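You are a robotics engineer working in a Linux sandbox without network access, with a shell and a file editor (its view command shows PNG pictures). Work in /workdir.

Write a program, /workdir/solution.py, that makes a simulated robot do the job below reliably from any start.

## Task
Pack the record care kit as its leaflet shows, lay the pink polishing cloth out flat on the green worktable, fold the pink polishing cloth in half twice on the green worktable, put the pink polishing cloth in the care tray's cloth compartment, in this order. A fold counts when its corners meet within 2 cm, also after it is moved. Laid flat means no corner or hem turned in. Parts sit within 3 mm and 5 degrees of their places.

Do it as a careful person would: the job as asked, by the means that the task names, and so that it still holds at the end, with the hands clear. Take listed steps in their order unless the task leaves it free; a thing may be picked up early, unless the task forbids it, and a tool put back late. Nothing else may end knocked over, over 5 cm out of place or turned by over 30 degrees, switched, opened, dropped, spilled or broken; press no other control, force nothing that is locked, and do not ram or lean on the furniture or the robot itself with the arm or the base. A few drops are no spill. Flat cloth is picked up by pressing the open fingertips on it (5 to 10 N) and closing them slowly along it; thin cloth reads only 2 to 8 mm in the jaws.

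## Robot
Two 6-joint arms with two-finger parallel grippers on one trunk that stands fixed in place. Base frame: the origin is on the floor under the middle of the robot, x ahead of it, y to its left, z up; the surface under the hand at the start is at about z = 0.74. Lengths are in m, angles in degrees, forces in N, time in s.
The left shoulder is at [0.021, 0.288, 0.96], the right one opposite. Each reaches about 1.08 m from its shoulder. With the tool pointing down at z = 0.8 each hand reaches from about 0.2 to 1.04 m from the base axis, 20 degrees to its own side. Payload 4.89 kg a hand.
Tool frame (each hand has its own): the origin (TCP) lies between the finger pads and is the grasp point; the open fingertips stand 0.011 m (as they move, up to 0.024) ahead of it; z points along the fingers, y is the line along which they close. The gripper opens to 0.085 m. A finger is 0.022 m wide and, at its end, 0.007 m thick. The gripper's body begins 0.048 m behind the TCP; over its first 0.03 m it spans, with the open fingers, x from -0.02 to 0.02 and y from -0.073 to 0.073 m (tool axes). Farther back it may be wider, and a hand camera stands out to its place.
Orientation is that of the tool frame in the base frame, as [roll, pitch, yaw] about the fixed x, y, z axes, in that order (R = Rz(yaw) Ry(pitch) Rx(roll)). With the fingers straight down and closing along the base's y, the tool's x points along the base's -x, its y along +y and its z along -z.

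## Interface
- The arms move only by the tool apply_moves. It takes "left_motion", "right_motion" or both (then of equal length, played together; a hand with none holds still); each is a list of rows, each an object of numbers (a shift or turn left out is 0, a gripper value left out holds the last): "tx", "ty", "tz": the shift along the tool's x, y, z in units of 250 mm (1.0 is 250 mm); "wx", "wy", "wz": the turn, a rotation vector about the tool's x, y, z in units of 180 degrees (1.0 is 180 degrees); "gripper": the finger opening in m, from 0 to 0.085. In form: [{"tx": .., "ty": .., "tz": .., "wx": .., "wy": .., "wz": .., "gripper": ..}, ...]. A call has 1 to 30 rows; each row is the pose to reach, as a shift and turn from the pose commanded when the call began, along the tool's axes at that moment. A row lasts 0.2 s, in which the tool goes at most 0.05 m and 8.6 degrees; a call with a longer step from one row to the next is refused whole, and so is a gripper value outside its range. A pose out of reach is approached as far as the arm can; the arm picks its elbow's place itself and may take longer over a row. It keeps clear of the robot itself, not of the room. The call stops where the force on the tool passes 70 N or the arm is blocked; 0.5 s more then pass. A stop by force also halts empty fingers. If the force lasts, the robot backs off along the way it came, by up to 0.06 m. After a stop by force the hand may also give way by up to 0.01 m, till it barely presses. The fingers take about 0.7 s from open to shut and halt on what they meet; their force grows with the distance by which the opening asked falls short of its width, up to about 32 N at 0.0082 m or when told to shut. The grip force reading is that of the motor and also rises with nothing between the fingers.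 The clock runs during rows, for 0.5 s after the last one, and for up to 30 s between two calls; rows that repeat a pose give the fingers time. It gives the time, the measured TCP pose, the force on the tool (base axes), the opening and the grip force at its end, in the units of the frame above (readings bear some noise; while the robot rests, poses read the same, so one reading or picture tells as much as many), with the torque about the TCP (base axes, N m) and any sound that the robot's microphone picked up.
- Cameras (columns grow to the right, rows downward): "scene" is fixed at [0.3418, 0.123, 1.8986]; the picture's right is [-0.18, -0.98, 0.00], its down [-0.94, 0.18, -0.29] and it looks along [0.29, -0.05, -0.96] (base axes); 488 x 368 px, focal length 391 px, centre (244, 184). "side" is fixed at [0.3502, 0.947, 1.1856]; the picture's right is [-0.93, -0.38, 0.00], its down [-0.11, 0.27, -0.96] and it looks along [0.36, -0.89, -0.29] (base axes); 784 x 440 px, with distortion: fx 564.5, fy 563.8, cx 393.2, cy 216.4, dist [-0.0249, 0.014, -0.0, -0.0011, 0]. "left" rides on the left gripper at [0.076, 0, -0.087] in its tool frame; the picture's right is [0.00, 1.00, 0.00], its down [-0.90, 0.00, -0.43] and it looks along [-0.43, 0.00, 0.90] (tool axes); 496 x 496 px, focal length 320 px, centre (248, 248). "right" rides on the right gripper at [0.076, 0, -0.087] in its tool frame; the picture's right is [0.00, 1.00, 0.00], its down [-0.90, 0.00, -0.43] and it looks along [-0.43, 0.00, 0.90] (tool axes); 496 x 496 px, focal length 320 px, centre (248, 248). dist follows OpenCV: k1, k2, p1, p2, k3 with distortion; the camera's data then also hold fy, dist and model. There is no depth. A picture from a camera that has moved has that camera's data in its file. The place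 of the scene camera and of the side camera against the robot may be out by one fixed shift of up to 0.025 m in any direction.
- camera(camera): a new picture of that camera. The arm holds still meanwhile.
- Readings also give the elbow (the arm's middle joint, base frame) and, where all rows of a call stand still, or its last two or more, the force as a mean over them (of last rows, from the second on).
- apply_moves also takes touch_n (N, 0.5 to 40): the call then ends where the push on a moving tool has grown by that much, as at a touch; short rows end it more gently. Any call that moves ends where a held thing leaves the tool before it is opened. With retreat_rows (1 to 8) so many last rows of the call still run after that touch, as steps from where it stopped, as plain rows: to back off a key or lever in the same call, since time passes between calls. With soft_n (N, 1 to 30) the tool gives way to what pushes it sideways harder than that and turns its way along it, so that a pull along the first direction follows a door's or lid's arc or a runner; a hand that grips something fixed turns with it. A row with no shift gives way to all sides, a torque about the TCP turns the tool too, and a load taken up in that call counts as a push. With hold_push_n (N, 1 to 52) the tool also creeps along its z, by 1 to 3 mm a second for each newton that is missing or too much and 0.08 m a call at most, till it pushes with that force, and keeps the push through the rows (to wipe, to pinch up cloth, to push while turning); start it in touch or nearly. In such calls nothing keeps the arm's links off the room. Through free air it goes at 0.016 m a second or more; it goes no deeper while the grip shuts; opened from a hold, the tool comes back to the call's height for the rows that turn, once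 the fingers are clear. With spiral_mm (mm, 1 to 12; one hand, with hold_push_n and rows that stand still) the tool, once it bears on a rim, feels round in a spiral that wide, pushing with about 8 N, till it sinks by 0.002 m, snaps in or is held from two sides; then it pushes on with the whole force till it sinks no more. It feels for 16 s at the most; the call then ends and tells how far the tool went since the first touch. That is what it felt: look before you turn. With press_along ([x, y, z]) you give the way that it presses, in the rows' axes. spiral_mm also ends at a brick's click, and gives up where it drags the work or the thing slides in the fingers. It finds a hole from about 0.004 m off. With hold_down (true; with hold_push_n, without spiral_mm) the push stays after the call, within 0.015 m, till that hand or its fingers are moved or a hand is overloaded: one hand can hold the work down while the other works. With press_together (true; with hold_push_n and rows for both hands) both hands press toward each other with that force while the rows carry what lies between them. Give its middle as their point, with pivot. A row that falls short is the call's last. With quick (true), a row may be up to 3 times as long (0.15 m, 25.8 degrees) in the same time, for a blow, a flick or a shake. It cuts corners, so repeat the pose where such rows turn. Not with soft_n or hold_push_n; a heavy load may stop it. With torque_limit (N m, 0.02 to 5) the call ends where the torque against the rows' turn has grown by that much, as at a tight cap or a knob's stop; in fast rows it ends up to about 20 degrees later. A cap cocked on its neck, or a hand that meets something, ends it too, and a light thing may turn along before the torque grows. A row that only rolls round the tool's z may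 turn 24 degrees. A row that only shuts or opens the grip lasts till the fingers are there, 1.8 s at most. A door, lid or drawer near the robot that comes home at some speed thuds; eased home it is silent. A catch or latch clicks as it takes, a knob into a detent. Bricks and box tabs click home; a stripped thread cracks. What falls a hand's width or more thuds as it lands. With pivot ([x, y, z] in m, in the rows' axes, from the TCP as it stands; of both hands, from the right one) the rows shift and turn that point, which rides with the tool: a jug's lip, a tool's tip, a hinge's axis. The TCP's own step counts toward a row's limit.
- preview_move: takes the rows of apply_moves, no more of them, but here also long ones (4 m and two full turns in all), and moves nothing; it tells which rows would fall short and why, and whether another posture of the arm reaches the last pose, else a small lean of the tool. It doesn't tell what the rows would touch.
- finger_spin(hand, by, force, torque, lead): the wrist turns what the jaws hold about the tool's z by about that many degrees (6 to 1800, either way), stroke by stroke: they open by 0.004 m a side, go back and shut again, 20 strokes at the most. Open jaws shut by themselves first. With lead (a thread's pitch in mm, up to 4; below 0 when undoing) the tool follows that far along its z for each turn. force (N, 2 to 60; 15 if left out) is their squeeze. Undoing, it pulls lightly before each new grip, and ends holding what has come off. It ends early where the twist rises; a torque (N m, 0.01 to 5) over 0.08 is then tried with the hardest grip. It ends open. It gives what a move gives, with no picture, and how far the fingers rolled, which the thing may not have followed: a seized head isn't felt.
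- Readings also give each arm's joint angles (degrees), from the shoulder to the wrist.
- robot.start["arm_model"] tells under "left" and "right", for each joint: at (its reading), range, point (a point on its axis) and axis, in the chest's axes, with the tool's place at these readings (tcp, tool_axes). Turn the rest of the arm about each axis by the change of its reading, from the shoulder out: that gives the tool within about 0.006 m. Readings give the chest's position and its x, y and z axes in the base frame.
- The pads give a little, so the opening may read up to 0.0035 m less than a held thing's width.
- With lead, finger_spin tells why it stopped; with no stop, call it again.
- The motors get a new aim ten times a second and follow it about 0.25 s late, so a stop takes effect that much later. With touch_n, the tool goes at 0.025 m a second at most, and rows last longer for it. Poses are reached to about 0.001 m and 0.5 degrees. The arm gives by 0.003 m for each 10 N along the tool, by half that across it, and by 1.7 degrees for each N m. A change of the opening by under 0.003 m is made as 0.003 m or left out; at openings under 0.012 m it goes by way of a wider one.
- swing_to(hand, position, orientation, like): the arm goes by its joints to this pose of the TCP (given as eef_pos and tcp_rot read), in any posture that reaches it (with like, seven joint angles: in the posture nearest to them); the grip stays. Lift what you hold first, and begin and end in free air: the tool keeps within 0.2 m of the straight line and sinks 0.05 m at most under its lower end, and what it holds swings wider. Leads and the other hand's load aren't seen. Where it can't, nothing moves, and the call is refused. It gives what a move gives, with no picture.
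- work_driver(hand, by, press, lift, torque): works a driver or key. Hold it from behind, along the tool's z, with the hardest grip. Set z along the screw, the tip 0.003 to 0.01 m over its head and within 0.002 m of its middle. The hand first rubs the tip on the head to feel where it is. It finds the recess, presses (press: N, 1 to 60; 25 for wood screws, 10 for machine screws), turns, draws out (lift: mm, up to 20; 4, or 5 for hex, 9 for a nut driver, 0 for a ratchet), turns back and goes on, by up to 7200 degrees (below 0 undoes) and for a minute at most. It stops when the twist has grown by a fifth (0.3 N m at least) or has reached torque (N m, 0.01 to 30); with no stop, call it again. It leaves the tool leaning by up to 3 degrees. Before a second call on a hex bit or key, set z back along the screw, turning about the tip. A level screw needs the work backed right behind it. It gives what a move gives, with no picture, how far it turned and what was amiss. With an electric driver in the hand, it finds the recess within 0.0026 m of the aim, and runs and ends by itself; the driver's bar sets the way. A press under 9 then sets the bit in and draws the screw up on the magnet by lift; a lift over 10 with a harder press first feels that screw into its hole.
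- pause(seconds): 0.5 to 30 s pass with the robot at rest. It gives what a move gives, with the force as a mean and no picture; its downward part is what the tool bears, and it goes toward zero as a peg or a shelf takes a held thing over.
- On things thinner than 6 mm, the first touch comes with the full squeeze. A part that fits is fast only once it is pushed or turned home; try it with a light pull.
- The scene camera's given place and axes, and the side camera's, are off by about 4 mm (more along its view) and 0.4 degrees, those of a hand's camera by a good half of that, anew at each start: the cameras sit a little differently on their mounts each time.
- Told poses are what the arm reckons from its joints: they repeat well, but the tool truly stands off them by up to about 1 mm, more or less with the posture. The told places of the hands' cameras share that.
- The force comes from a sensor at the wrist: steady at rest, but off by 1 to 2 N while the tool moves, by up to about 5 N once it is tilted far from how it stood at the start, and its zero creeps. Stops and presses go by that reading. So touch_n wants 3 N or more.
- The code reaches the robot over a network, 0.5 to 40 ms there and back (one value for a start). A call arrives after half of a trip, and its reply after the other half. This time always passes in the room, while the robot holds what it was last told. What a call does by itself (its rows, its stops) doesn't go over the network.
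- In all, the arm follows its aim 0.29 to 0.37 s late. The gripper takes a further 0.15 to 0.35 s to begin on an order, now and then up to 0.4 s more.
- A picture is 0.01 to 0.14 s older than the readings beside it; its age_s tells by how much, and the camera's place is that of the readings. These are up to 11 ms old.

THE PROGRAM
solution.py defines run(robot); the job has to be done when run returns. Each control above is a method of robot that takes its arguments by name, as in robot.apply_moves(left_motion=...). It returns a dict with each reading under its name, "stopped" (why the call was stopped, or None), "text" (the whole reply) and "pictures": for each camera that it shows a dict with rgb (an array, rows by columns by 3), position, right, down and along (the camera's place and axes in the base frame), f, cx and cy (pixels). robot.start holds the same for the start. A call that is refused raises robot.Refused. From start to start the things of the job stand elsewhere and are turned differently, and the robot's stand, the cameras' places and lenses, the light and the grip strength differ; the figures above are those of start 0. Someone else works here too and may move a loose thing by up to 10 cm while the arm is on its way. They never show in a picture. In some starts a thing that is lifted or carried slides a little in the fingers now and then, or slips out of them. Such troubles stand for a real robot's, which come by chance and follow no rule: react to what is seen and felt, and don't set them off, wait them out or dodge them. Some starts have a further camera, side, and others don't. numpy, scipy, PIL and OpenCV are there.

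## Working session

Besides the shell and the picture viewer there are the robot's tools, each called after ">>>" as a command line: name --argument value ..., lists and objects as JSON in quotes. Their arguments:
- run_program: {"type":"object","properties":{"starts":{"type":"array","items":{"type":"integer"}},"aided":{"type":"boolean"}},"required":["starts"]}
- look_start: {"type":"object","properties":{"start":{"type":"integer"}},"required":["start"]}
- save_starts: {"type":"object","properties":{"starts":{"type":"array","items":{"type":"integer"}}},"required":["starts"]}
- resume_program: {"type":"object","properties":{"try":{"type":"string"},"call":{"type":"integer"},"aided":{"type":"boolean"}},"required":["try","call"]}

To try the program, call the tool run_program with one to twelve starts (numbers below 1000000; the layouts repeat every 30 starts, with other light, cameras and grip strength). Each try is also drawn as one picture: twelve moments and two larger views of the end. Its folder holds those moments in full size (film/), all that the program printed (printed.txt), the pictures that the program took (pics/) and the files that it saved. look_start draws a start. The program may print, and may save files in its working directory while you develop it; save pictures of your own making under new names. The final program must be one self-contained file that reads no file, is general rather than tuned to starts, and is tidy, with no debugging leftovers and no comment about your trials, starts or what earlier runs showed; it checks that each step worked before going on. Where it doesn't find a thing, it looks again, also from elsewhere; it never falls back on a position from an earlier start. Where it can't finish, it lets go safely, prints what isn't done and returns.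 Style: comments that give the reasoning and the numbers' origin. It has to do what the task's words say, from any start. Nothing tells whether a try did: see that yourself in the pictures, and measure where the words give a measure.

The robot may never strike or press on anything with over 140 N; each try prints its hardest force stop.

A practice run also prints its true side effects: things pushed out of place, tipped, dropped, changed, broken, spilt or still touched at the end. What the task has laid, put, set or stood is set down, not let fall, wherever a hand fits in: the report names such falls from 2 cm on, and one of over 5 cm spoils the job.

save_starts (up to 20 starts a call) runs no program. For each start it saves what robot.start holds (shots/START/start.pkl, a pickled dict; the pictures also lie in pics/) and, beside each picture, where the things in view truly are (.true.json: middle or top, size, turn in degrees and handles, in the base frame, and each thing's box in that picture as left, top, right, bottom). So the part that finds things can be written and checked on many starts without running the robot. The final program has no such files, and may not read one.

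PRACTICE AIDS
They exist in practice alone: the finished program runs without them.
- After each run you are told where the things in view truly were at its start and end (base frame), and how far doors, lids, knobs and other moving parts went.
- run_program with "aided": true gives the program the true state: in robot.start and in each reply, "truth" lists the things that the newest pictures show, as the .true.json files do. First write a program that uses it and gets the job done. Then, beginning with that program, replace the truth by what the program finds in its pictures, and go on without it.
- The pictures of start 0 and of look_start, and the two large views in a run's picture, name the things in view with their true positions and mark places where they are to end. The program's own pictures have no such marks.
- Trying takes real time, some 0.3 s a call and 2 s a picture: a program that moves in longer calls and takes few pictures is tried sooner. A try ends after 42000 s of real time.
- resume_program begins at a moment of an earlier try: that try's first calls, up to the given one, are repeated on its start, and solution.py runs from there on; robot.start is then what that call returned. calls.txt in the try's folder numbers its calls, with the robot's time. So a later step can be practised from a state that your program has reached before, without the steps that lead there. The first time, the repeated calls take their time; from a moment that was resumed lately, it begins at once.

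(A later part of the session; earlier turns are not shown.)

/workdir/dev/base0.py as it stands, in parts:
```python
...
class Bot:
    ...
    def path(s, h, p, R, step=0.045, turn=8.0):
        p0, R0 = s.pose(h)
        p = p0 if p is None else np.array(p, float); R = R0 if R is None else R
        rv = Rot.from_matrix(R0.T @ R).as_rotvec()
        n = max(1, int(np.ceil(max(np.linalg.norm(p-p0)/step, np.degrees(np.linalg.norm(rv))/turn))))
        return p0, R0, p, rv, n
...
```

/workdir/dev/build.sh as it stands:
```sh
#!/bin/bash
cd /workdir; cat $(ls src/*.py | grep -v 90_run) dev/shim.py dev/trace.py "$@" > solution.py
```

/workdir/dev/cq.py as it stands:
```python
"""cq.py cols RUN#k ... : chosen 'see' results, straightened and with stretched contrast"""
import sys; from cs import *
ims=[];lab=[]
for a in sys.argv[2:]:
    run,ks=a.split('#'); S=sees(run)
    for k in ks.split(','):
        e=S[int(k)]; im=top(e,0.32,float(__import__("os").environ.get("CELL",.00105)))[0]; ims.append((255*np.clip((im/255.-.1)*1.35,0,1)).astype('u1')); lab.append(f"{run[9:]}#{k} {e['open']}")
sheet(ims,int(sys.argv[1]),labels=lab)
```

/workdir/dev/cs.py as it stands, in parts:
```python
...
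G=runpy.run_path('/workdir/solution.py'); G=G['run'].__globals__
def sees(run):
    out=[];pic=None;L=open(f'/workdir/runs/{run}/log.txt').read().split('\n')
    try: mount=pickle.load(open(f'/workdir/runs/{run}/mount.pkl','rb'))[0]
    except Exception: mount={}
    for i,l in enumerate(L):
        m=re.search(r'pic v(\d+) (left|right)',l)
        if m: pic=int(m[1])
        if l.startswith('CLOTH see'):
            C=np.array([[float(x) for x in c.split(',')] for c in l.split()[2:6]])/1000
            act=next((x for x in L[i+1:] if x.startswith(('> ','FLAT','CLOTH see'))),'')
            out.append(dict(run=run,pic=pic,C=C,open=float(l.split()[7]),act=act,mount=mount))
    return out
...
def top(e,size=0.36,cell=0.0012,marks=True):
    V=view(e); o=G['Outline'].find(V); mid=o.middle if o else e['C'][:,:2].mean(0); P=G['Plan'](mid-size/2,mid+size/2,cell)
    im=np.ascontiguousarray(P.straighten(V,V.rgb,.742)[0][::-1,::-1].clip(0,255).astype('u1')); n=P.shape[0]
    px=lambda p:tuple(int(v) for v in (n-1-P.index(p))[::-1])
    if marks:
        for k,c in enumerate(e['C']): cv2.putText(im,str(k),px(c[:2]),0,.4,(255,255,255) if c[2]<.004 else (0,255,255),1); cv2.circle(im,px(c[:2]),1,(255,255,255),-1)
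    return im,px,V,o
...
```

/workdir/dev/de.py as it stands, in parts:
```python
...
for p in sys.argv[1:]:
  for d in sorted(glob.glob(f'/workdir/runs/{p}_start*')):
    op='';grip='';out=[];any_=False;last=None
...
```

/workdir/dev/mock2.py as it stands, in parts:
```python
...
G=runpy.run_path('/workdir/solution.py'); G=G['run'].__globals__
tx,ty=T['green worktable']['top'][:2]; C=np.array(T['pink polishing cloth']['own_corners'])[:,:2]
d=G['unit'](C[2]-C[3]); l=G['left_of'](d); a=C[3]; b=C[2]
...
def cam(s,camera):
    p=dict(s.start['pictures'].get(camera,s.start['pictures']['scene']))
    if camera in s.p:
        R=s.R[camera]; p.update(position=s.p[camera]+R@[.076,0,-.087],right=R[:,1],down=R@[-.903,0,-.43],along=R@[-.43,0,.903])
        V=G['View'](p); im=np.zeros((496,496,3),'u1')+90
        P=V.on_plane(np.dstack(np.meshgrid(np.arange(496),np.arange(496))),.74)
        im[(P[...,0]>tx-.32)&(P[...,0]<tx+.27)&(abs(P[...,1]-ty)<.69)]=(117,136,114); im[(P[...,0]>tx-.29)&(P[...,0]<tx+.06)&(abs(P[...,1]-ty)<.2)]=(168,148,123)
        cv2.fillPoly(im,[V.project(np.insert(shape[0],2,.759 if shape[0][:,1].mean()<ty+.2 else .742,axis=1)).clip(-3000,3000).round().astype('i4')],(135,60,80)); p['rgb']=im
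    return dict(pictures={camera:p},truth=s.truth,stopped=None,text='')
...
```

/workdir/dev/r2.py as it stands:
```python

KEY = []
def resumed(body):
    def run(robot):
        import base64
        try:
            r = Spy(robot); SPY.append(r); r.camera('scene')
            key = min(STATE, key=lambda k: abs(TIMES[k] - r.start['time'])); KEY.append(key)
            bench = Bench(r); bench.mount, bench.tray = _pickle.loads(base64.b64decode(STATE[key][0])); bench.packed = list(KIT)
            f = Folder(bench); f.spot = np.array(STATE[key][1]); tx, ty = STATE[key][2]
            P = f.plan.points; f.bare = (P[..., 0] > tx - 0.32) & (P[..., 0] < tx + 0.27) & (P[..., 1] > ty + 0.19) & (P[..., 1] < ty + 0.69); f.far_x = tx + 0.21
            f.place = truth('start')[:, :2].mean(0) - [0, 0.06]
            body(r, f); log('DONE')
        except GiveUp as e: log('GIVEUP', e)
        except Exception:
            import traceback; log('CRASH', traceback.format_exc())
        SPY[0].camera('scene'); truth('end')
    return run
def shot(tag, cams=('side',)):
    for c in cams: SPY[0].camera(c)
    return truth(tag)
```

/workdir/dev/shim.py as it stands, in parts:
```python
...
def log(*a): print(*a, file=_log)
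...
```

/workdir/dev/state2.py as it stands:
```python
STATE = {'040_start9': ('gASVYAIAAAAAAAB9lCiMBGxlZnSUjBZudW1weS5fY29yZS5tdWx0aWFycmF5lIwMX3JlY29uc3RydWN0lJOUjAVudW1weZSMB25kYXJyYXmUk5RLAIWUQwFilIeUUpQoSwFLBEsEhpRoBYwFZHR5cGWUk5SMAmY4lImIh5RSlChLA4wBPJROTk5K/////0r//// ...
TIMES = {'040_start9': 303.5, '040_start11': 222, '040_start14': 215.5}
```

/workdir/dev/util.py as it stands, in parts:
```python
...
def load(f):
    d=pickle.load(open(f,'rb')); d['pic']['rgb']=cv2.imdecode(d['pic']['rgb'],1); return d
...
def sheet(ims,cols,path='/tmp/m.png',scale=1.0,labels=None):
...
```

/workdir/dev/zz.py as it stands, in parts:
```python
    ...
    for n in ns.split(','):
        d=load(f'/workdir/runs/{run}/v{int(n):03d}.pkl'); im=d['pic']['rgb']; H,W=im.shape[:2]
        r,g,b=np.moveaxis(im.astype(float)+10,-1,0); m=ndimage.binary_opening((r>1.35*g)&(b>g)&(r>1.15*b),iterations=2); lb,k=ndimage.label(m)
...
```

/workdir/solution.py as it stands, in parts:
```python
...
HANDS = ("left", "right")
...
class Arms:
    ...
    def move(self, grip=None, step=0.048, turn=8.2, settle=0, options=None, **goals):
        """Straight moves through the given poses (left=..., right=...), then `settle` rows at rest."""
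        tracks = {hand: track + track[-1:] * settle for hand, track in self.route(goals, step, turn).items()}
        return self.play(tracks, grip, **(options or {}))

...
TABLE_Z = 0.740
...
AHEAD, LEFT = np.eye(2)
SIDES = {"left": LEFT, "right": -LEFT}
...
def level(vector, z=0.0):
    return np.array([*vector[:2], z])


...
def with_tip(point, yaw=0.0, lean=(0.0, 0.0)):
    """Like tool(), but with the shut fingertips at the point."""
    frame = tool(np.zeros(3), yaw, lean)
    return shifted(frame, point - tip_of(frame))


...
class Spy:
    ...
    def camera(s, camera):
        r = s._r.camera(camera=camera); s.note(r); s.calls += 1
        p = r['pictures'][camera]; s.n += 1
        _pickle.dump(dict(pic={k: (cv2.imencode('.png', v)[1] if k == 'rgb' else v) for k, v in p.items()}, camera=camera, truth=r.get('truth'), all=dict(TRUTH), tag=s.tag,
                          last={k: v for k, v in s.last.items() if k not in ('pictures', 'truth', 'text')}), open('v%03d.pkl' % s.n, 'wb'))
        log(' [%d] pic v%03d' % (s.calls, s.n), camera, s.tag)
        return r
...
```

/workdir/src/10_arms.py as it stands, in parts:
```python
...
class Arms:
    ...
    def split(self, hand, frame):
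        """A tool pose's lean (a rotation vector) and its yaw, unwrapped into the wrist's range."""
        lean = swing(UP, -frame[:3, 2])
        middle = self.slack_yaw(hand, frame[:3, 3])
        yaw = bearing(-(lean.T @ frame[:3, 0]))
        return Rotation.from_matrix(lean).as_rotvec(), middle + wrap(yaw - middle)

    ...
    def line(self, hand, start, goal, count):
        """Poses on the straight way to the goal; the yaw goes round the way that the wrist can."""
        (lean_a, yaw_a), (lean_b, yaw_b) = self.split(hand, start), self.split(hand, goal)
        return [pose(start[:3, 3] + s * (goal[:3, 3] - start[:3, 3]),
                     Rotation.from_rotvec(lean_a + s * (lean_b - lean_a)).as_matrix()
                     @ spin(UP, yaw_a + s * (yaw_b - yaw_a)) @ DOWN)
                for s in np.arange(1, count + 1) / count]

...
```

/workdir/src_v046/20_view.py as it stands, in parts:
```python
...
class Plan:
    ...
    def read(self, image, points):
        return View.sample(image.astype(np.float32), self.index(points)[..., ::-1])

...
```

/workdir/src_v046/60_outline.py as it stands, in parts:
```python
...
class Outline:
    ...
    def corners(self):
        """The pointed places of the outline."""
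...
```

View /tmp/m.png

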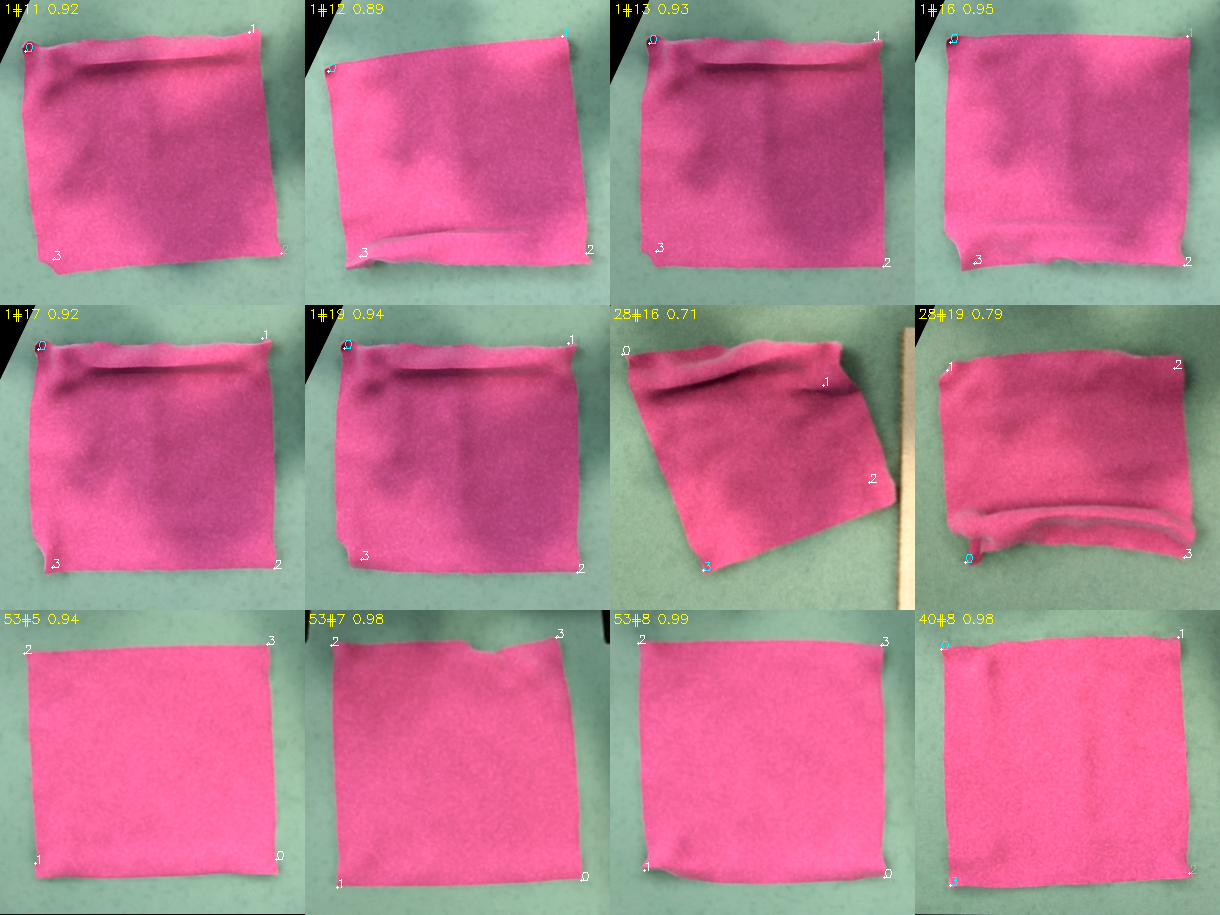

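```bash
cd /workdir/dev; a=""; for s in 30 32 34 36 38 40 42 43 46 47 50 53; do a="$a 049_start$s#0,1"; done; sed -i 's/im=top(e,0.32,/im=top(e,float(__import__("os").environ.get("SIZE",.32)),/' cq.py; SIZE=.38 CELL=.0016 python cq.py 6 $a
```

```text
(no output)
```

View /tmp/m.png

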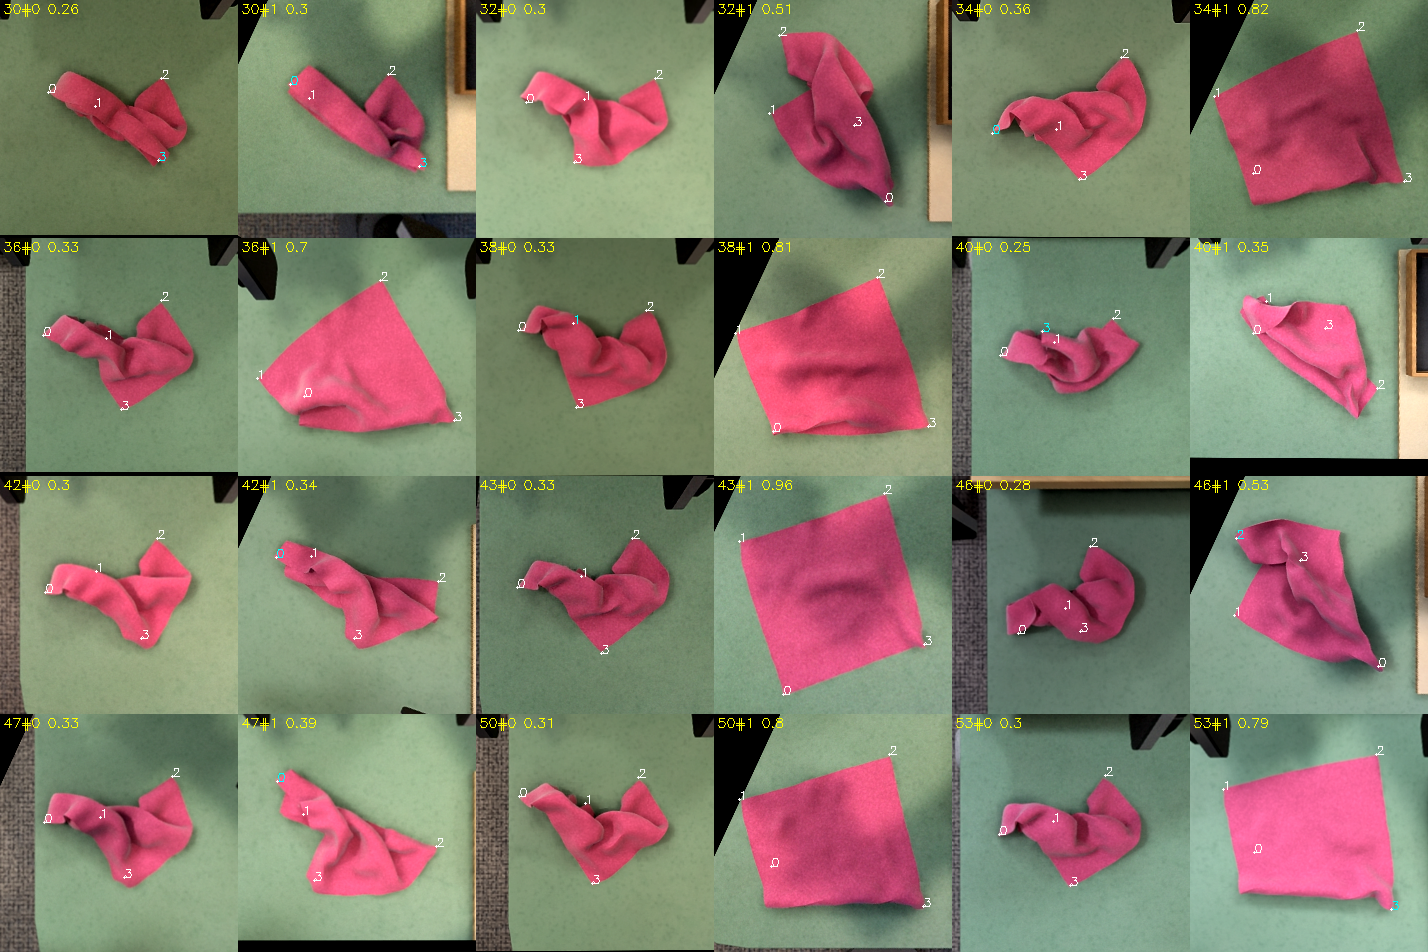

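```bash
cd /workdir/dev; cat > fp.py <<'E'
from cs import *; import glob,os
seen={};ims=[];lab=[]
for p in ('049','046','040','039','038','037','036'):
  for d in sorted(glob.glob(f'/workdir/runs/{p}_start*')):
    run=os.path.basename(d); n=int(run.split('start')[1])%30
    if n in seen: continue
    try: S=sees(run); im,px,V,o=top(S[0],.30,.0016)
    except Exception as e: continue
    if S[0]['open']>.45: continue
    seen[n]=1
    m=re.search(r'SPOT \[\s*([-\d.]+)\s+([-\d.]+)',open(d+'/log.txt').read()); land=np.array([float(m[1]),float(m[2])])-[.10,.11] if m else np.array([.48,.1])
    P=o.points-o.points.mean(0); across=np.linalg.svd(P,full_matrices=False)[2][1]; across*=np.sign(across@(land-o.middle))
    cv2.arrowedLine(im,px(o.middle),px(o.middle+.03*across),(0,0,0),1); cv2.arrowedLine(im,px(o.middle),px(o.middle+.03*G['unit'](land-o.middle)),(0,0,255),1)
    cv2.circle(im,px(o.points[(P@across).argmax()]),4,(0,0,0),1)
    for c in o.corners(): cv2.line(im,px(c.tip),px(c.tip+.015*c.out),(255,255,0),1); cv2.putText(im,'%.0f'%(c.chance*100),px(c.tip+.025*c.out+[-.005,.012]),0,.35,(255,255,0),1)
    ims.append(im); lab.append(f"{n}: {S[1]['open'] if len(S)>1 else ''}")
o=np.argsort([int(l.split(':')[0]) for l in lab]); sheet([ims[i] for i in o],7,labels=[lab[i] for i in o])
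E
python fp.py
```

```text
(no output)
```

View /tmp/m.png

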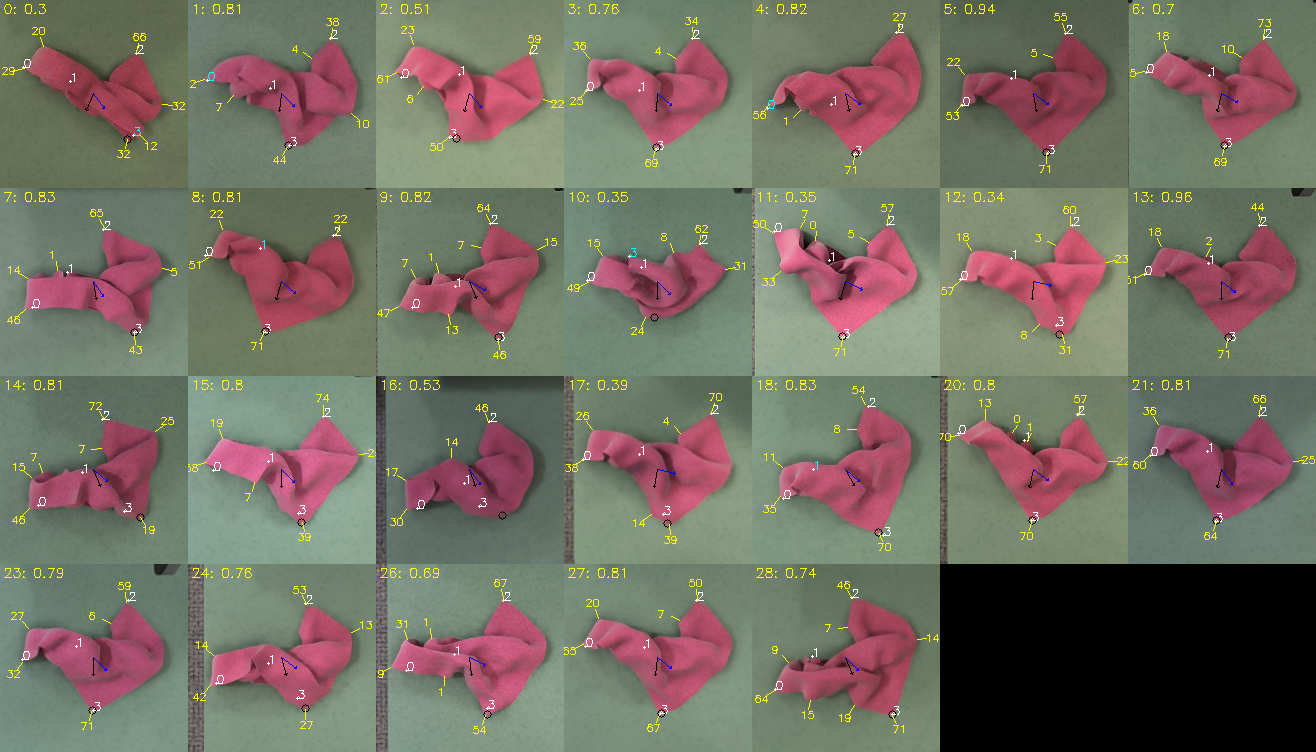

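```bash
cd /workdir/dev; a=""; for s in 046_start1 046_start7 046_start9 046_start15 046_start24 040_start14 040_start26 049_start36 049_start53; do a="$a $s#1,2"; done; SIZE=.36 CELL=.0016 python cq.py 6 $a
```

```text
(no output)
```

View /tmp/m.png

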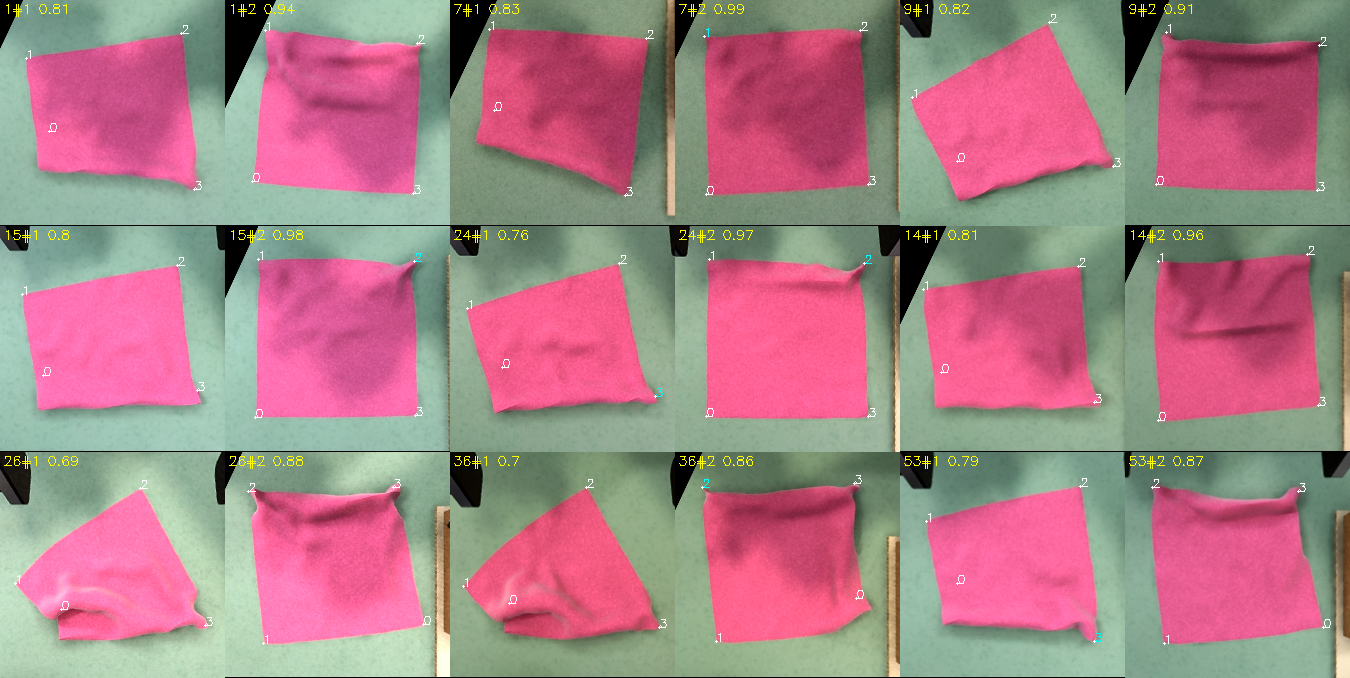

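```bash
cd /workdir/dev; cat > zh.py <<'E'
import sys; from util import *; from scipy import ndimage
# zh.py cols h scale which RUN:n,..  zoom on a true corner (or 'all')
cols,h,sc,which=int(sys.argv[1]),int(sys.argv[2]),float(sys.argv[3]),sys.argv[4]; ims=[];lab=[]
for a in sys.argv[5:]:
    run,ns=a.split(':')
    for n in ns.split(','):
        d=load(f'/workdir/runs/{run}/v{int(n):03d}.pkl'); p=d['pic']; im=p['rgb']; H,W=im.shape[:2]
        C=np.array(d['all']['pink polishing cloth']['own_corners']); q=(C-p['position'])@np.array([p['right'],p['down'],p['along']]).T; uv=q[:,:2]/q[:,2:]*p['f']+[p['cx'],p['cy']]
        x,y=(uv.mean(0) if which=='all' else uv[int(which)]).astype(int)
        y=np.clip(y,h,H-h); x=np.clip(x,h,W-h); o=cv2.resize((255*(im[y-h:y+h,x-h:x+h]/255.)**0.7).astype('u1'),None,fx=sc,fy=sc,interpolation=cv2.INTER_CUBIC)
        for k,u in enumerate(uv): c=tuple(((u-[x-h,y-h])*sc).astype(int)); cv2.circle(o,c,2,(255,255,0),-1); cv2.putText(o,str(k),c,0,.5,(255,255,0),1)
        ims.append(o); lab.append(f'{run[:3]}/{run[9:]} v{n}')
sheet(ims,cols,labels=lab)
E
python zh.py 4 40 3.6 3 049_start38:23,28 049_start43:22,31 046_start1:22 046_start9:21 046_start21:23 046_start7:21; for r in 049_start38 049_start43 046_start5 046_start21 046_start9 049_start34; do sed -n '/^> pull/,$p' ../runs/$r/log.txt | grep -E "PINCH|^CLOTH letgo" | head -4 | cut -c1-120; echo; done
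```

```text
  PINCH l 592,332 g60 lean0 -> 9.2;
CLOTH letgo 459,316,1 616,376,1 706,149,1 474,83,17 open 0.78 top 32 d 168 244 242 234 x 298 326
  PINCH l 612,365 g60 lean0 -> 1.6; r 695,154 g60 lean0 -> 2.1;
CLOTH letgo 454,313,2 706,316,12 718,73,13 498,89,1 open 0.96 top 20 d 252 243 221 228 x 357 308

  PINCH l 595,271 g60 lean0 -> 1.7;
CLOTH letgo 405,263,2 650,333,1 725,99,1 481,43,6 open 0.94 top 24 d 255 246 250 233 x 360 336
  PINCH l 643,322 g61 lean0 -> 1.4; r 715,106 g60 lean0 -> 2.4;
CLOTH letgo 443,261,2 694,267,12 713,25,18 504,47,1 open 0.95 top 18 d 251 243 211 223 x 359 291

  PINCH l 565,340 g60 lean0 -> 1.8;
CLOTH letgo 397,357,2 638,433,1 720,214,1 481,142,7 open 0.91 top 24 d 253 234 250 231 x 353 331
  PINCH l 630,422 g60 lean0 -> 1.8; r 408,351 g60 lean0 -> 2.1;
CLOTH letgo 455,117,1 463,365,1 694,372,1 688,113,1 open 0.94 top 22 d 248 231 259 233 x 349 338

  PINCH l 689,357 g60 lean0 -> 2.7;
CLOTH letgo 586,350,1 706,372,1 711,121,1 470,130,5 open 0.79 top 29 d 122 251 241 249 x 261 338
  PINCH l 698,363 g60 lean0 -> 2.0; r 704,130 g60 lean0 -> 2.3;
CLOTH letgo 477,395,1 713,378,1 710,135,1 469,137,1 open 0.93 top 23 d 237 243 241 258 x 349 343

  PINCH l 559,271 g60 lean0 -> 2.4;
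CLOTH letgo 473,275,1 575,348,1 695,128,1 476,24,5 open 0.8 top 31 d 125 251 242 251 x 266 339
  PINCH l 569,337 g60 lean0 -> 3.2; r 682,134 g60 lean0 -> 2.4;
CLOTH letgo 478,292,1 713,277,1 700,30,1 468,34,1 open 0.9 top 22 d 235 247 232 258 x 343 345

  PINCH l 557,397 g60 lean0 -> 2.1;
CLOTH letgo 476,418,1 600,480,1 704,251,1 476,178,5 open 0.8 top 24 d 139 252 239 240 x 283 326
  PINCH l 594,470 g60 lean0 -> 2.3; r 694,258 g60 lean16 -> 2.1;
CLOTH letgo 474,443,1 722,422,1 699,184,1 468,185,1 open 0.93 top 18 d 249 239 231 258 x 343 347
```

View /tmp/m.png

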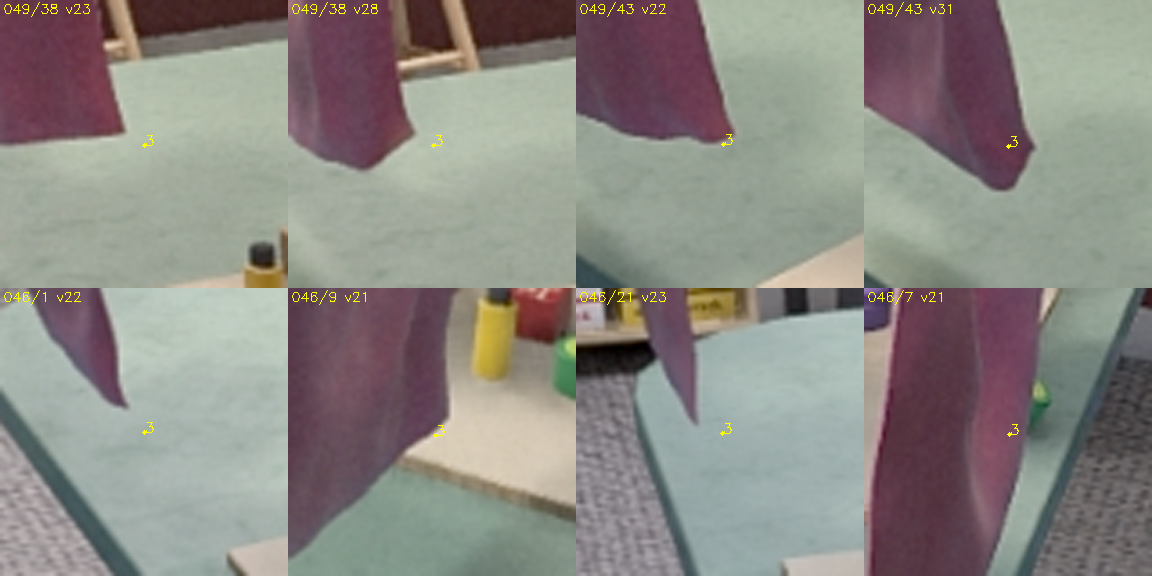

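```bash
cd /workdir; grep -E "real" runs/048_start11/log.txt | tail -2 | cut -c1-90; grep -E "real" runs/048_start11/log.txt | head -1 | cut -c1-90; cat dev/mkstate.py; sed -n '/^> spread/,/^< smooth/p' runs/049_start38/log.txt | head -48 | cut -c1-200; grep -n "" runs/049_start38/calls.txt | sed -n '70,80p' | cut -c1-100; grep SPOT runs/049_start{38,43,30,46,32,34,36}/log.txt
```

```text
 [109] apply 4  real 20/1010 t 360.2  ('l', [0.5196, 0.2104, 0.7781], [-179.9, 15.0, 102.4
 [110] apply 2 {'quick': True} real 3/1013 t 361.2  ('l', [0.5192, 0.2098, 0.828], [-179.9
 [2] apply 2 {'quick': True} real 3/4 t 222.7  ('r', [0.6084, 0.1501, 0.9694], [179.9, -11
"""mkstate.py RUN...: state for resumed experiments"""
import sys,pickle,base64,re
out={}
for r in sys.argv[1:]:
    L=open(f'/workdir/runs/{r}/log.txt').read(); m=re.search(r'^SPOT \[(.*?)\] (\S+) \[(.*?)\]',L,re.M)
    out[r]=(base64.b64encode(open(f'/workdir/runs/{r}/mount.pkl','rb').read()).decode(),[float(x) for x in m[1].split()],[float(x) for x in m[3].split(',')][:2])
open('/workdir/dev/state2.py','w').write('STATE = %r\n'%out)
> spread {left,right},{left,right},[1. 0.]
 [80] apply 15 {'quick': True} real 10/419 t 117.6  ('l', [0.6119, 0.4446, 0.9177], [-179.5, -0.2, 60.8], [-0.5, 0.0, 0.2], 0.0223) ('r', [0.6951, 0.0733, 0.9183], [-179.9, 0.2, -22.0], [-0.5, 0.4, 0.
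 [81] apply 3 {'quick': True} real 4/423 t 118.9  ('l', [0.6116, 0.3645, 0.8582], [-180.0, -0.2, 60.8], [0.3, 0.3, 0.5], 0.0605) ('r', [0.6943, 0.1536, 0.8584], [-180.0, 0.2, -22.0], [0.0, -0.4, 0.1],
 [82] apply 4  real 4/427 t 120.3  ('l', [0.6121, 0.3647, 0.7886], [179.9, -0.2, 60.8], [-0.1, 0.0, 0.2], 0.0605) ('r', [0.6954, 0.1529, 0.7882], [-179.9, -0.3, -22.0], [0.0, -0.1, 0.8], 0.06)
 [83] apply 4  real 5/432 t 121.7  ('l', [0.6121, 0.3646, 0.7614], [179.9, 0.3, 60.8], [-0.1, -0.7, 0.1], 0.0605) ('r', [0.6949, 0.1536, 0.7619], [-179.9, -0.3, -22.0], [0.4, -0.6, 0.3], 0.06)
 [84] apply 8 {'hold_push_n': 7.0} real 91/523 t 131.4  ('l', [0.6118, 0.3649, 0.7643], [-179.9, -0.1, 60.5], [-4.0, 1.6, 8.5], 0.0016) ('r', [0.6949, 0.1538, 0.7643], [-180.0, -0.1, -22.1], [0.2, -0.
 [85] apply 2  real 12/535 t 132.4  ('l', [0.6119, 0.3649, 0.771], [-180.0, 0.0, 60.5], [-0.3, 0.2, -0.1], 0.0016) ('r', [0.695, 0.1541, 0.7711], [-180.0, -0.1, -22.1], [-0.1, 0.1, -0.9], 0.0021)
  PINCH l 612,365 g60 lean0 -> 1.6; r 695,154 g60 lean0 -> 2.1;
< take  -> True
 [86] apply 4  real 17/552 t 133.9  ('l', [0.6122, 0.3652, 0.8898], [179.9, -0.1, 60.5], [-0.2, -0.6, -0.3], 0.0016) ('r', [0.6952, 0.1541, 0.8901], [-180.0, -0.1, -22.1], [0.6, -0.2, -0.9], 0.0021)
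 [87] apply 8  real 38/591 t 137.0  ('l', [0.4139, 0.3086, 1.1045], [-179.9, 0.4, 45.3], [0.3, -0.4, -0.4], 0.0016) ('r', [0.4138, 0.0914, 1.1032], [-179.9, 0.2, -44.8], [0.4, 0.0, -0.3], 0.0021)
 [88] apply 2 {'touch_n': 3} real 15/606 t 138.2  ('l', [0.4134, 0.3167, 1.1033], [-179.9, 0.0, 44.8], [-0.5, 0.0, 0.2], 0.0016) ('r', [0.4134, 0.0838, 1.1033], [-179.9, 0.2, -44.8], [0.2, -0.1, -0.2]
 [89] apply 2  real 22/628 t 140.1  ('l', [0.4127, 0.3166, 1.0492], [179.8, -0.1, 45.3], [-0.1, 0.4, 0.0], 0.0016) ('r', [0.4128, 0.0832, 1.0496], [179.6, 0.0, -45.2], [-0.1, 0.2, 0.3], 0.0021)
 [90] pic v023 side spread:{left,right},{left,right
CLOTH hanging 390,300,48 409,312,298 420,76,301 425,65,79 open 0.14 top 305 d 251 236 222 240 x 339 330
  GRIP l:1/14 r:2/19 233 [1. 0.]
 [91] apply 18  real 50/680 t 144.4  ('l', [0.7026, 0.3156, 0.7694], [179.8, -0.1, 45.3], [-0.3, 0.0, 0.1], 0.0016) ('r', [0.7023, 0.0819, 0.7707], [-179.9, -0.3, -45.1], [0.0, -0.4, 0.2], 0.0021)
< drape (left,right),[1. 0.],0.245,0.045 -> True
 [92] apply 7 {'hold_push_n': 4.0} real 23/703 t 147.0  ('l', [0.7027, 0.3152, 0.761], [180.0, -0.1, 45.3], [-0.5, -0.6, 7.2], 0.0508) ('r', [0.7023, 0.0821, 0.7613], [-179.9, -0.3, -45.1], [0.7, 0.2,
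 [93] pic v024 scene spread:{left,right},{left,right
CLOTH letgo 454,313,2 706,316,12 718,73,13 498,89,1 open 0.96 top 20 d 252 243 221 228 x 357 308
 [94] apply 1  real 2/706 t 147.9  ('l', [0.7027, 0.3152, 0.761], [180.0, -0.1, 45.3], [-0.5, -0.6, 7.4], 0.0508) ('r', [0.7023, 0.0821, 0.7613], [-179.9, -0.3, -45.1], [0.3, 0.0, 4.6], 0.0499)
 [95] apply 3  real 5/712 t 149.2  ('l', [0.7018, 0.3154, 0.8076], [179.8, -0.1, 45.3], [-0.3, 0.6, 0.0], 0.0504) ('r', [0.7022, 0.0819, 0.8091], [-180.0, -0.2, -45.1], [0.1, 0.4, -0.2], 0.0497)
< spread {left,right},{left,right},[1. 0.] -> True
 [96] apply 2  real 3/715 t 150.2  ('l', [0.7024, 0.3158, 0.8886], [179.8, -0.1, 45.3], [-0.3, 0.2, -0.1], 0.0504) ('r', [0.7026, 0.0825, 0.8886], [-180.0, -0.3, -45.1], [0.1, 0.1, -0.2], 0.0497)
 [97] apply 8 {'quick': True} real 6/721 t 152.4  ('l', [0.4218, 0.6212, 1.0201], [-179.9, 0.1, 179.9], [0.3, -0.6, -0.5], 0.0504)
 [98] apply 14 {'quick': True} real 8/729 t 155.9  ('r', [0.5621, 0.1597, 1.0392], [179.9, -12.1, 64.7], [-0.2, -0.1, -0.1], 0.0851)
 [99] pic v025 right lay_flat:
CLOTH see 454,313,2 706,316,12 718,73,13 498,89,1 open 0.96 top 20 d 252 243 221 228 x 357 308
  OUT sides [247. 255. 244. 235.] span [261. 262.] area 0.958  True 455,313:0.78*0 710,316:0.62*1 722,69:0.32*2 467,90:0.20- 507,56:0.19-
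> smooth [1. 0.]
 [100] apply 8 {'quick': True} real 6/736 t 158.2  ('r', [0.451, -0.2994, 1.0199], [-180.0, -0.2, -179.8], [0.0, 0.7, 0.1], 0.0851)
 [101] apply 9 {'quick': True} real 8/744 t 161.5  ('l', [0.7082, 0.1944, 0.8496], [-179.8, -0.4, -179.6], [-0.2, 0.0, 0.2], 0.0851)
 [102] apply 4  real 7/751 t 163.8  ('l', [0.708, 0.1933, 0.7804], [179.9, 0.1, -179.6], [0.0, 0.5, 0.7], 0.0851)
 [103] apply 4  real 8/759 t 165.3  ('l', [0.7094, 0.1934, 0.753], [179.9, 0.1, -179.6], [0.5, -0.5, 0.9], 0.0851)
 [104] apply 3  real 10/770 t 166.5  ('l', [0.7095, 0.1933, 0.7525], [180.0, 0.1, -179.6], [-0.2, -0.4, 3.9], 0.0851)
 [105] apply 3  real 9/779 t 167.7  ('l', [0.7098, 0.1934, 0.7524], [180.0, 0.1, -179.6], [-1.0, 0.4, 6.6], 0.0851)
 [106] apply 6  real 14/793 t 169.6  ('l', [0.7442, 0.1933, 0.7525], [180.0, 0.1, -179.6], [-2.2, 0.5, 7.0], 0.0856)
 [107] apply 2  real 6/799 t 170.6  ('l', [0.7446, 0.1928, 0.7825], [179.9, 0.1, -179.6], [0.3, -0.2, -0.1], 0.0851)
< smooth [1. 0.] -> None
> spread {left,right},{left,right},[1. 0.]
 [114] apply 14 {'quick': True} real 11/831 t 181.3  ('l', [0.7358, 0.3881, 0.9184], [-179.9, 0.2, 46.1], [-0.6, 0.1, -0.3], 0.0851) ('r', [0.7387, -0.0077, 0.9182], [-180.0, 0.3, -47.9], [-0.2, 0.3, 
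 [115] apply 3 {'quick': True} real 4/835 t 182.5  ('l', [0.736, 0.3085, 0.8578], [-179.9, 0.2, 45.8], [-0.1, 0.5, 0.1], 0.0605) ('r', [0.7394, 0.0724, 0.8578], [179.9, -0.1, -47.9], [0.5, 0.1, 0.5], 
 [116] apply 4  real 4/839 t 184.0  ('l', [0.7364, 0.3086, 0.7883], [-179.9, 0.2, 45.8], [-0.2, -0.1, 0.5], 0.0605) ('r', [0.7387, 0.0721, 0.7886], [179.9, 0.0, -47.9], [0.3, 0.4, 0.2], 0.0605)
 [117] apply 4  real 6/844 t 185.4  ('l', [0.7367, 0.3087, 0.7623], [-179.9, 0.2, 45.8], [-0.6, -0.5, 0.2], 0.0605) ('r', [0.7389, 0.0721, 0.7618], [179.9, 0.0, -47.9], [0.3, 0.5, 0.3], 0.0605)
 [118] apply 8 {'hold_push_n': 7.0} real 19/863 t 188.1 stopped in row 5 (right hand): the held thing left the tool; the commanded pose is now the measured one ('l', [0.7369, 0.3086, 0.7629], [-180.0,
 [119] apply 8 {'hold_push_n': 7.0} real 128/992 t 201.3  ('l', [0.7362, 0.3085, 0.7642], [-180.0, -0.1, 45.8], [-0.7, 0.4, 5.9], 0.0016) ('r', [0.7389, 0.0725, 0.7643], [180.0, -0.1, -47.8], [-0.6, -
 [120] apply 2  real 11/1002 t 202.4  ('l', [0.7363, 0.3083, 0.7711], [-180.0, 0.0, 45.8], [-0.3, 0.2, -0.1], 0.0016) ('r', [0.7388, 0.0724, 0.7702], [179.9, -0.1, -47.8], [0.3, 0.5, -0.2], 0.0028)
70:70 101.7 s apply_moves
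71:71 102.7 s apply_moves
72:72 105.9 s apply_moves
73:73 106.0 s camera
74:74 107.0 s apply_moves
75:75 108.0 s apply_moves
76:76 109.1 s apply_moves
77:77 111.5 s apply_moves
78:78 113.9 s apply_moves
79:79 113.9 s camera
80:80 117.6 s apply_moves
runs/049_start38/log.txt:SPOT [0.58 0.2 ] 0.8800000000000001 [0.62, -0.18, 0.74]
runs/049_start43/log.txt:SPOT [0.58 0.15] 0.9449999999999998 [0.67, -0.23, 0.74]
runs/049_start30/log.txt:SPOT [0.58 0.2 ] 0.99 [0.72, -0.18, 0.74]
runs/049_start46/log.txt:SPOT [0.625 0.2  ] 1.03 [0.77, -0.18, 0.74]
runs/049_start32/log.txt:SPOT [0.62 0.25] 1.03 [0.77, -0.13, 0.74]
runs/049_start34/log.txt:SPOT [0.58 0.3 ] 0.885 [0.62, -0.08, 0.74]
runs/049_start36/log.txt:SPOT [0.58  0.195] 0.8200000000000001 [0.57, -0.18, 0.74]
```

```bash
cd /workdir; python dev/mkstate.py 049_start38 049_start43 049_start30 049_start46 049_start32 049_start34 049_start36 046_start9
python - <<'E'
import re
s=open('/workdir/dev/r2.py').read()
s=s.replace("key = min(STATE, key=lambda k: abs(TIMES[k] - r.start['time'])); KEY.append(key)","key = RUN")
s=s.replace("r.camera('scene')\n            key","r.camera('scene')\n            key")
open('/workdir/dev/r2.py','w').write(s)
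E
cat > dev/h3.py <<'E'
RUN = '049_start38'
def hang(f, twist, apart=0.233, z=0.285, lean=0, x=0.413):
    way = AHEAD
    return f.arms.move(settle=2, step=0.02, **{h: with_tip(level([x, 0.2] + SIDES[h] * apart / 2, TABLE_Z + z), SIDES[h][1] * (45 + twist), lean * way) for h in HANDS})
def body(r, f):
    shot('0')
    for tag, kw in (('tw20', dict(twist=20)), ('tw35', dict(twist=35)), ('tw45', dict(twist=45)), ('tw-25', dict(twist=-25)), ('lean25', dict(twist=0, lean=25)), ('back', dict(twist=0)), ('taut', dict(twist=0, apart=0.243)), ('tauttw', dict(twist=30, apart=0.243))):
        log(tag, hang(f, **kw)); shot(tag)
run = resumed(body)
E
dev/build.sh dev/c0.py dev/state2.py dev/r2.py dev/h3.py; python -c "import ast;ast.parse(open('/workdir/solution.py').read())"
```

```text
(no output)
```

>>> resume_program --try "049_start38" --call 89 --aided true

```text
start 38: the program ran to its end; ended at 159 s after 19 calls; force stops 0; side effects: care cloth is still touched; picture: runs/050_start38/film.png
truly, at the start (base frame, m): record care tray middle [0.577, -0.2, 0.761], turned -90.0 degrees; blue cleaner bottle middle [0.428, 0.098, 0.758], turned -180.0 degrees; orange cleaner bottle middle [0.43, -0.385, 0.776], turned -93.0 degrees; yellow stylus brush middle [0.43, -0.082, 0.774], turned -90.0 degrees; silver record weight middle [0.322, -0.013, 0.766], turned 14.0 degrees; black stylus scale middle [0.359, -0.427, 0.758], turned -156.0 degrees; walnut record brush middle [0.365, -0.24, 0.765], turned -94.0 degrees; green bubble level middle [0.32, -0.086, 0.756], turned -101.0 degrees; brass spindle adapter middle [0.43, -0.31, 0.765], turned -88.0 degrees; red stylus box middle [0.42, -0.128, 0.762], turned -131.0 degrees; purple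 stylus gel pot middle [0.433, -0.232, 0.762], turned -95.0 degrees; pink polishing cloth middle [0.675, 0.321, 0.756], its own corners [[0.704, 0.432, 0.742], [0.715, 0.345, 0.744], [0.736, 0.227, 0.741], [0.58, 0.34, 0.741]], 33% lying open; green worktable top [0.62, -0.18, 0.74], turned -90.0 degrees; care tray's cloth compartment top [0.577, -0.079, 0.755], turned -90.0 degrees; beige work board middle [0.505, -0.2, 0.744], turned -90.0 degrees; care kit leaflet middle [1.008, 0.258, 0.975], turned -90.0 degrees
truly, at the end (base frame, m): record care tray middle [0.577, -0.2, 0.761], turned -90.0 degrees; blue cleaner bottle middle [0.635, -0.254, 0.802], turned 68.0 degrees; orange cleaner bottle middle [0.43, -0.385, 0.776], turned -93.0 degrees; yellow stylus brush middle [0.43, -0.082, 0.774], turned -90.0 degrees; silver record weight middle [0.575, -0.265, 0.774], turned 16.0 degrees; black stylus scale middle [0.359, -0.427, 0.758], turned -156.0 degrees; walnut record brush middle [0.365, -0.24, 0.765], turned -94.0 degrees; green bubble level middle [0.32, -0.086, 0.756], turned -101.0 degrees; brass spindle adapter middle [0.43, -0.31, 0.765], turned -88.0 degrees; red stylus box middle [0.42, -0.128, 0.762], turned -131.0 degrees; purple stylus gel pot middle [0.433, -0.232, 0.762], turned -95.0 degrees; pink polishing cloth middle [0.425, 0.053, 0.876], its own corners [[0.473, 0.107, 0.741], [0.374, 0.042, 0.823], [0.41, 0.086, 1.039], [0.389, 0.028, 0.818]], 14% lying open; green worktable top [0.62, -0.18, 0.74], turned -90.0 degrees; care tray's cloth compartment top [0.577, -0.079, 0.755], turned -90.0 degrees; beige work board middle [0.505, -0.2, 0.744], turned -90.0 degrees
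```

```bash
cd /workdir/dev; grep -vE "pic v" ../runs/050_start38/log.txt | cut -c1-260 | head -30; python zh.py 5 95 1.35 all 050_start38:2,3,4,5,6,7,8,9,10
```

```text
CLOTH start 390,300,48 409,312,298 420,76,301 425,65,79 open 0.14 top 305 d 251 236 222 240 x 339 330
CLOTH 0 390,300,48 409,312,298 420,76,301 424,64,79 open 0.14 top 305 d 251 236 222 240 x 339 331
 [3] apply 27  real 79/83 t 144.7 stopped in row 20 (left hand): the held thing left the tool; the commanded pose is now the measured one ('l', [0.4126, 0.3167, 1.0491], [-180.0, -0.3, -156.9], [-0.2, -0.4, -0.1], 0.0005) ('r', [0.4125, 0.0835, 1.0492], [180.0
tw20 False
CLOTH tw20 475,68,1 537,83,98 403,87,300 454,-18,96 open 0.16 top 303 d 116 242 235 130 x 308 131
 [5] apply 9  real 36/121 t 147.2  ('l', [0.4129, 0.3165, 1.049], [179.9, 0.0, -100.2], [-0.5, -0.2, 0.1], 0.0005) ('r', [0.4131, 0.0834, 1.0488], [-179.9, 0.0, 100.0], [0.3, 0.1, -0.1], 0.0021)
tw35 True
CLOTH tw35 461,76,1 356,35,86 411,92,299 370,30,82 open 0.12 top 302 d 141 227 229 130 x 303 15
 [7] apply 4  real 19/142 t 148.6  ('l', [0.4129, 0.3165, 1.0489], [179.9, 0.0, -89.9], [0.1, 0.3, 0.3], 0.0005) ('r', [0.4134, 0.0833, 1.0495], [-179.9, 0.0, 90.1], [0.5, 0.2, -0.5], 0.0021)
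tw45 True
CLOTH tw45 461,76,1 351,39,87 413,92,300 362,34,83 open 0.12 top 303 d 144 228 230 135 x 303 13
 [9] apply 11  real 40/184 t 151.5  ('l', [0.4129, 0.3164, 1.0489], [180.0, 0.0, -160.0], [-0.2, -0.1, 0.0], 0.0005) ('r', [0.413, 0.0835, 1.049], [-179.9, 0.0, 159.9], [0.0, 0.0, 0.2], 0.0021)
tw-25 True
CLOTH tw-25 459,114,1 430,3,88 405,86,299 444,14,83 open 0.13 top 303 d 144 228 231 130 x 304 18
 [11] apply 8  real 29/215 t 153.8  ('l', [0.4228, 0.3168, 1.0473], [161.9, -17.2, -132.0], [-0.3, 0.0, -1.0], 0.0005) ('r', [0.4227, 0.0836, 1.0466], [-162.0, -17.2, 132.2], [0.6, -0.1, -0.5], 0.0021)
lean25 True
CLOTH lean25 459,114,2 402,0,78 413,89,300 418,6,71 open 0.13 top 300 d 148 239 244 135 x 303 18
 [13] apply 6  real 26/243 t 155.7  ('l', [0.4128, 0.3166, 1.0487], [180.0, 0.0, -135.1], [-0.1, -0.3, 0.2], 0.0005) ('r', [0.4131, 0.0837, 1.0491], [-179.8, -0.3, 135.1], [0.2, -0.4, 0.1], 0.0021)
back True
CLOTH back 463,116,1 397,12,86 407,89,299 414,15,80 open 0.12 top 303 d 150 227 231 137 x 304 18
 [15] apply 3  real 14/259 t 156.9  ('l', [0.4132, 0.3213, 1.0487], [180.0, 0.0, -135.1], [0.4, -0.1, 0.2], 0.0005) ('r', [0.413, 0.0782, 1.0492], [-179.9, 0.2, 135.2], [0.3, 0.8, 0.1], 0.0021)
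taut True
CLOTH taut 464,116,1 399,6,86 407,83,299 416,9,80 open 0.12 top 303 d 153 227 231 141 x 305 18
 [17] apply 6  real 36/297 t 158.8  ('l', [0.4134, 0.3217, 1.0488], [180.0, 0.0, -105.0], [-0.1, -0.2, 0.3], 0.0005) ('r', [0.4131, 0.0784, 1.0491], [179.9, 0.0, 105.1], [0.7, 0.3, -0.1], 0.0021)
tauttw True
CLOTH tauttw 473,107,1 374,43,83 410,86,299 389,29,78 open 0.13 top 303 d 144 223 229 138 x 305 21
DONE
CLOTH end 473,107,1 374,43,83 410,86,299 389,28,78 open 0.14 top 303 d 144 223 229 139 x 305 22
```

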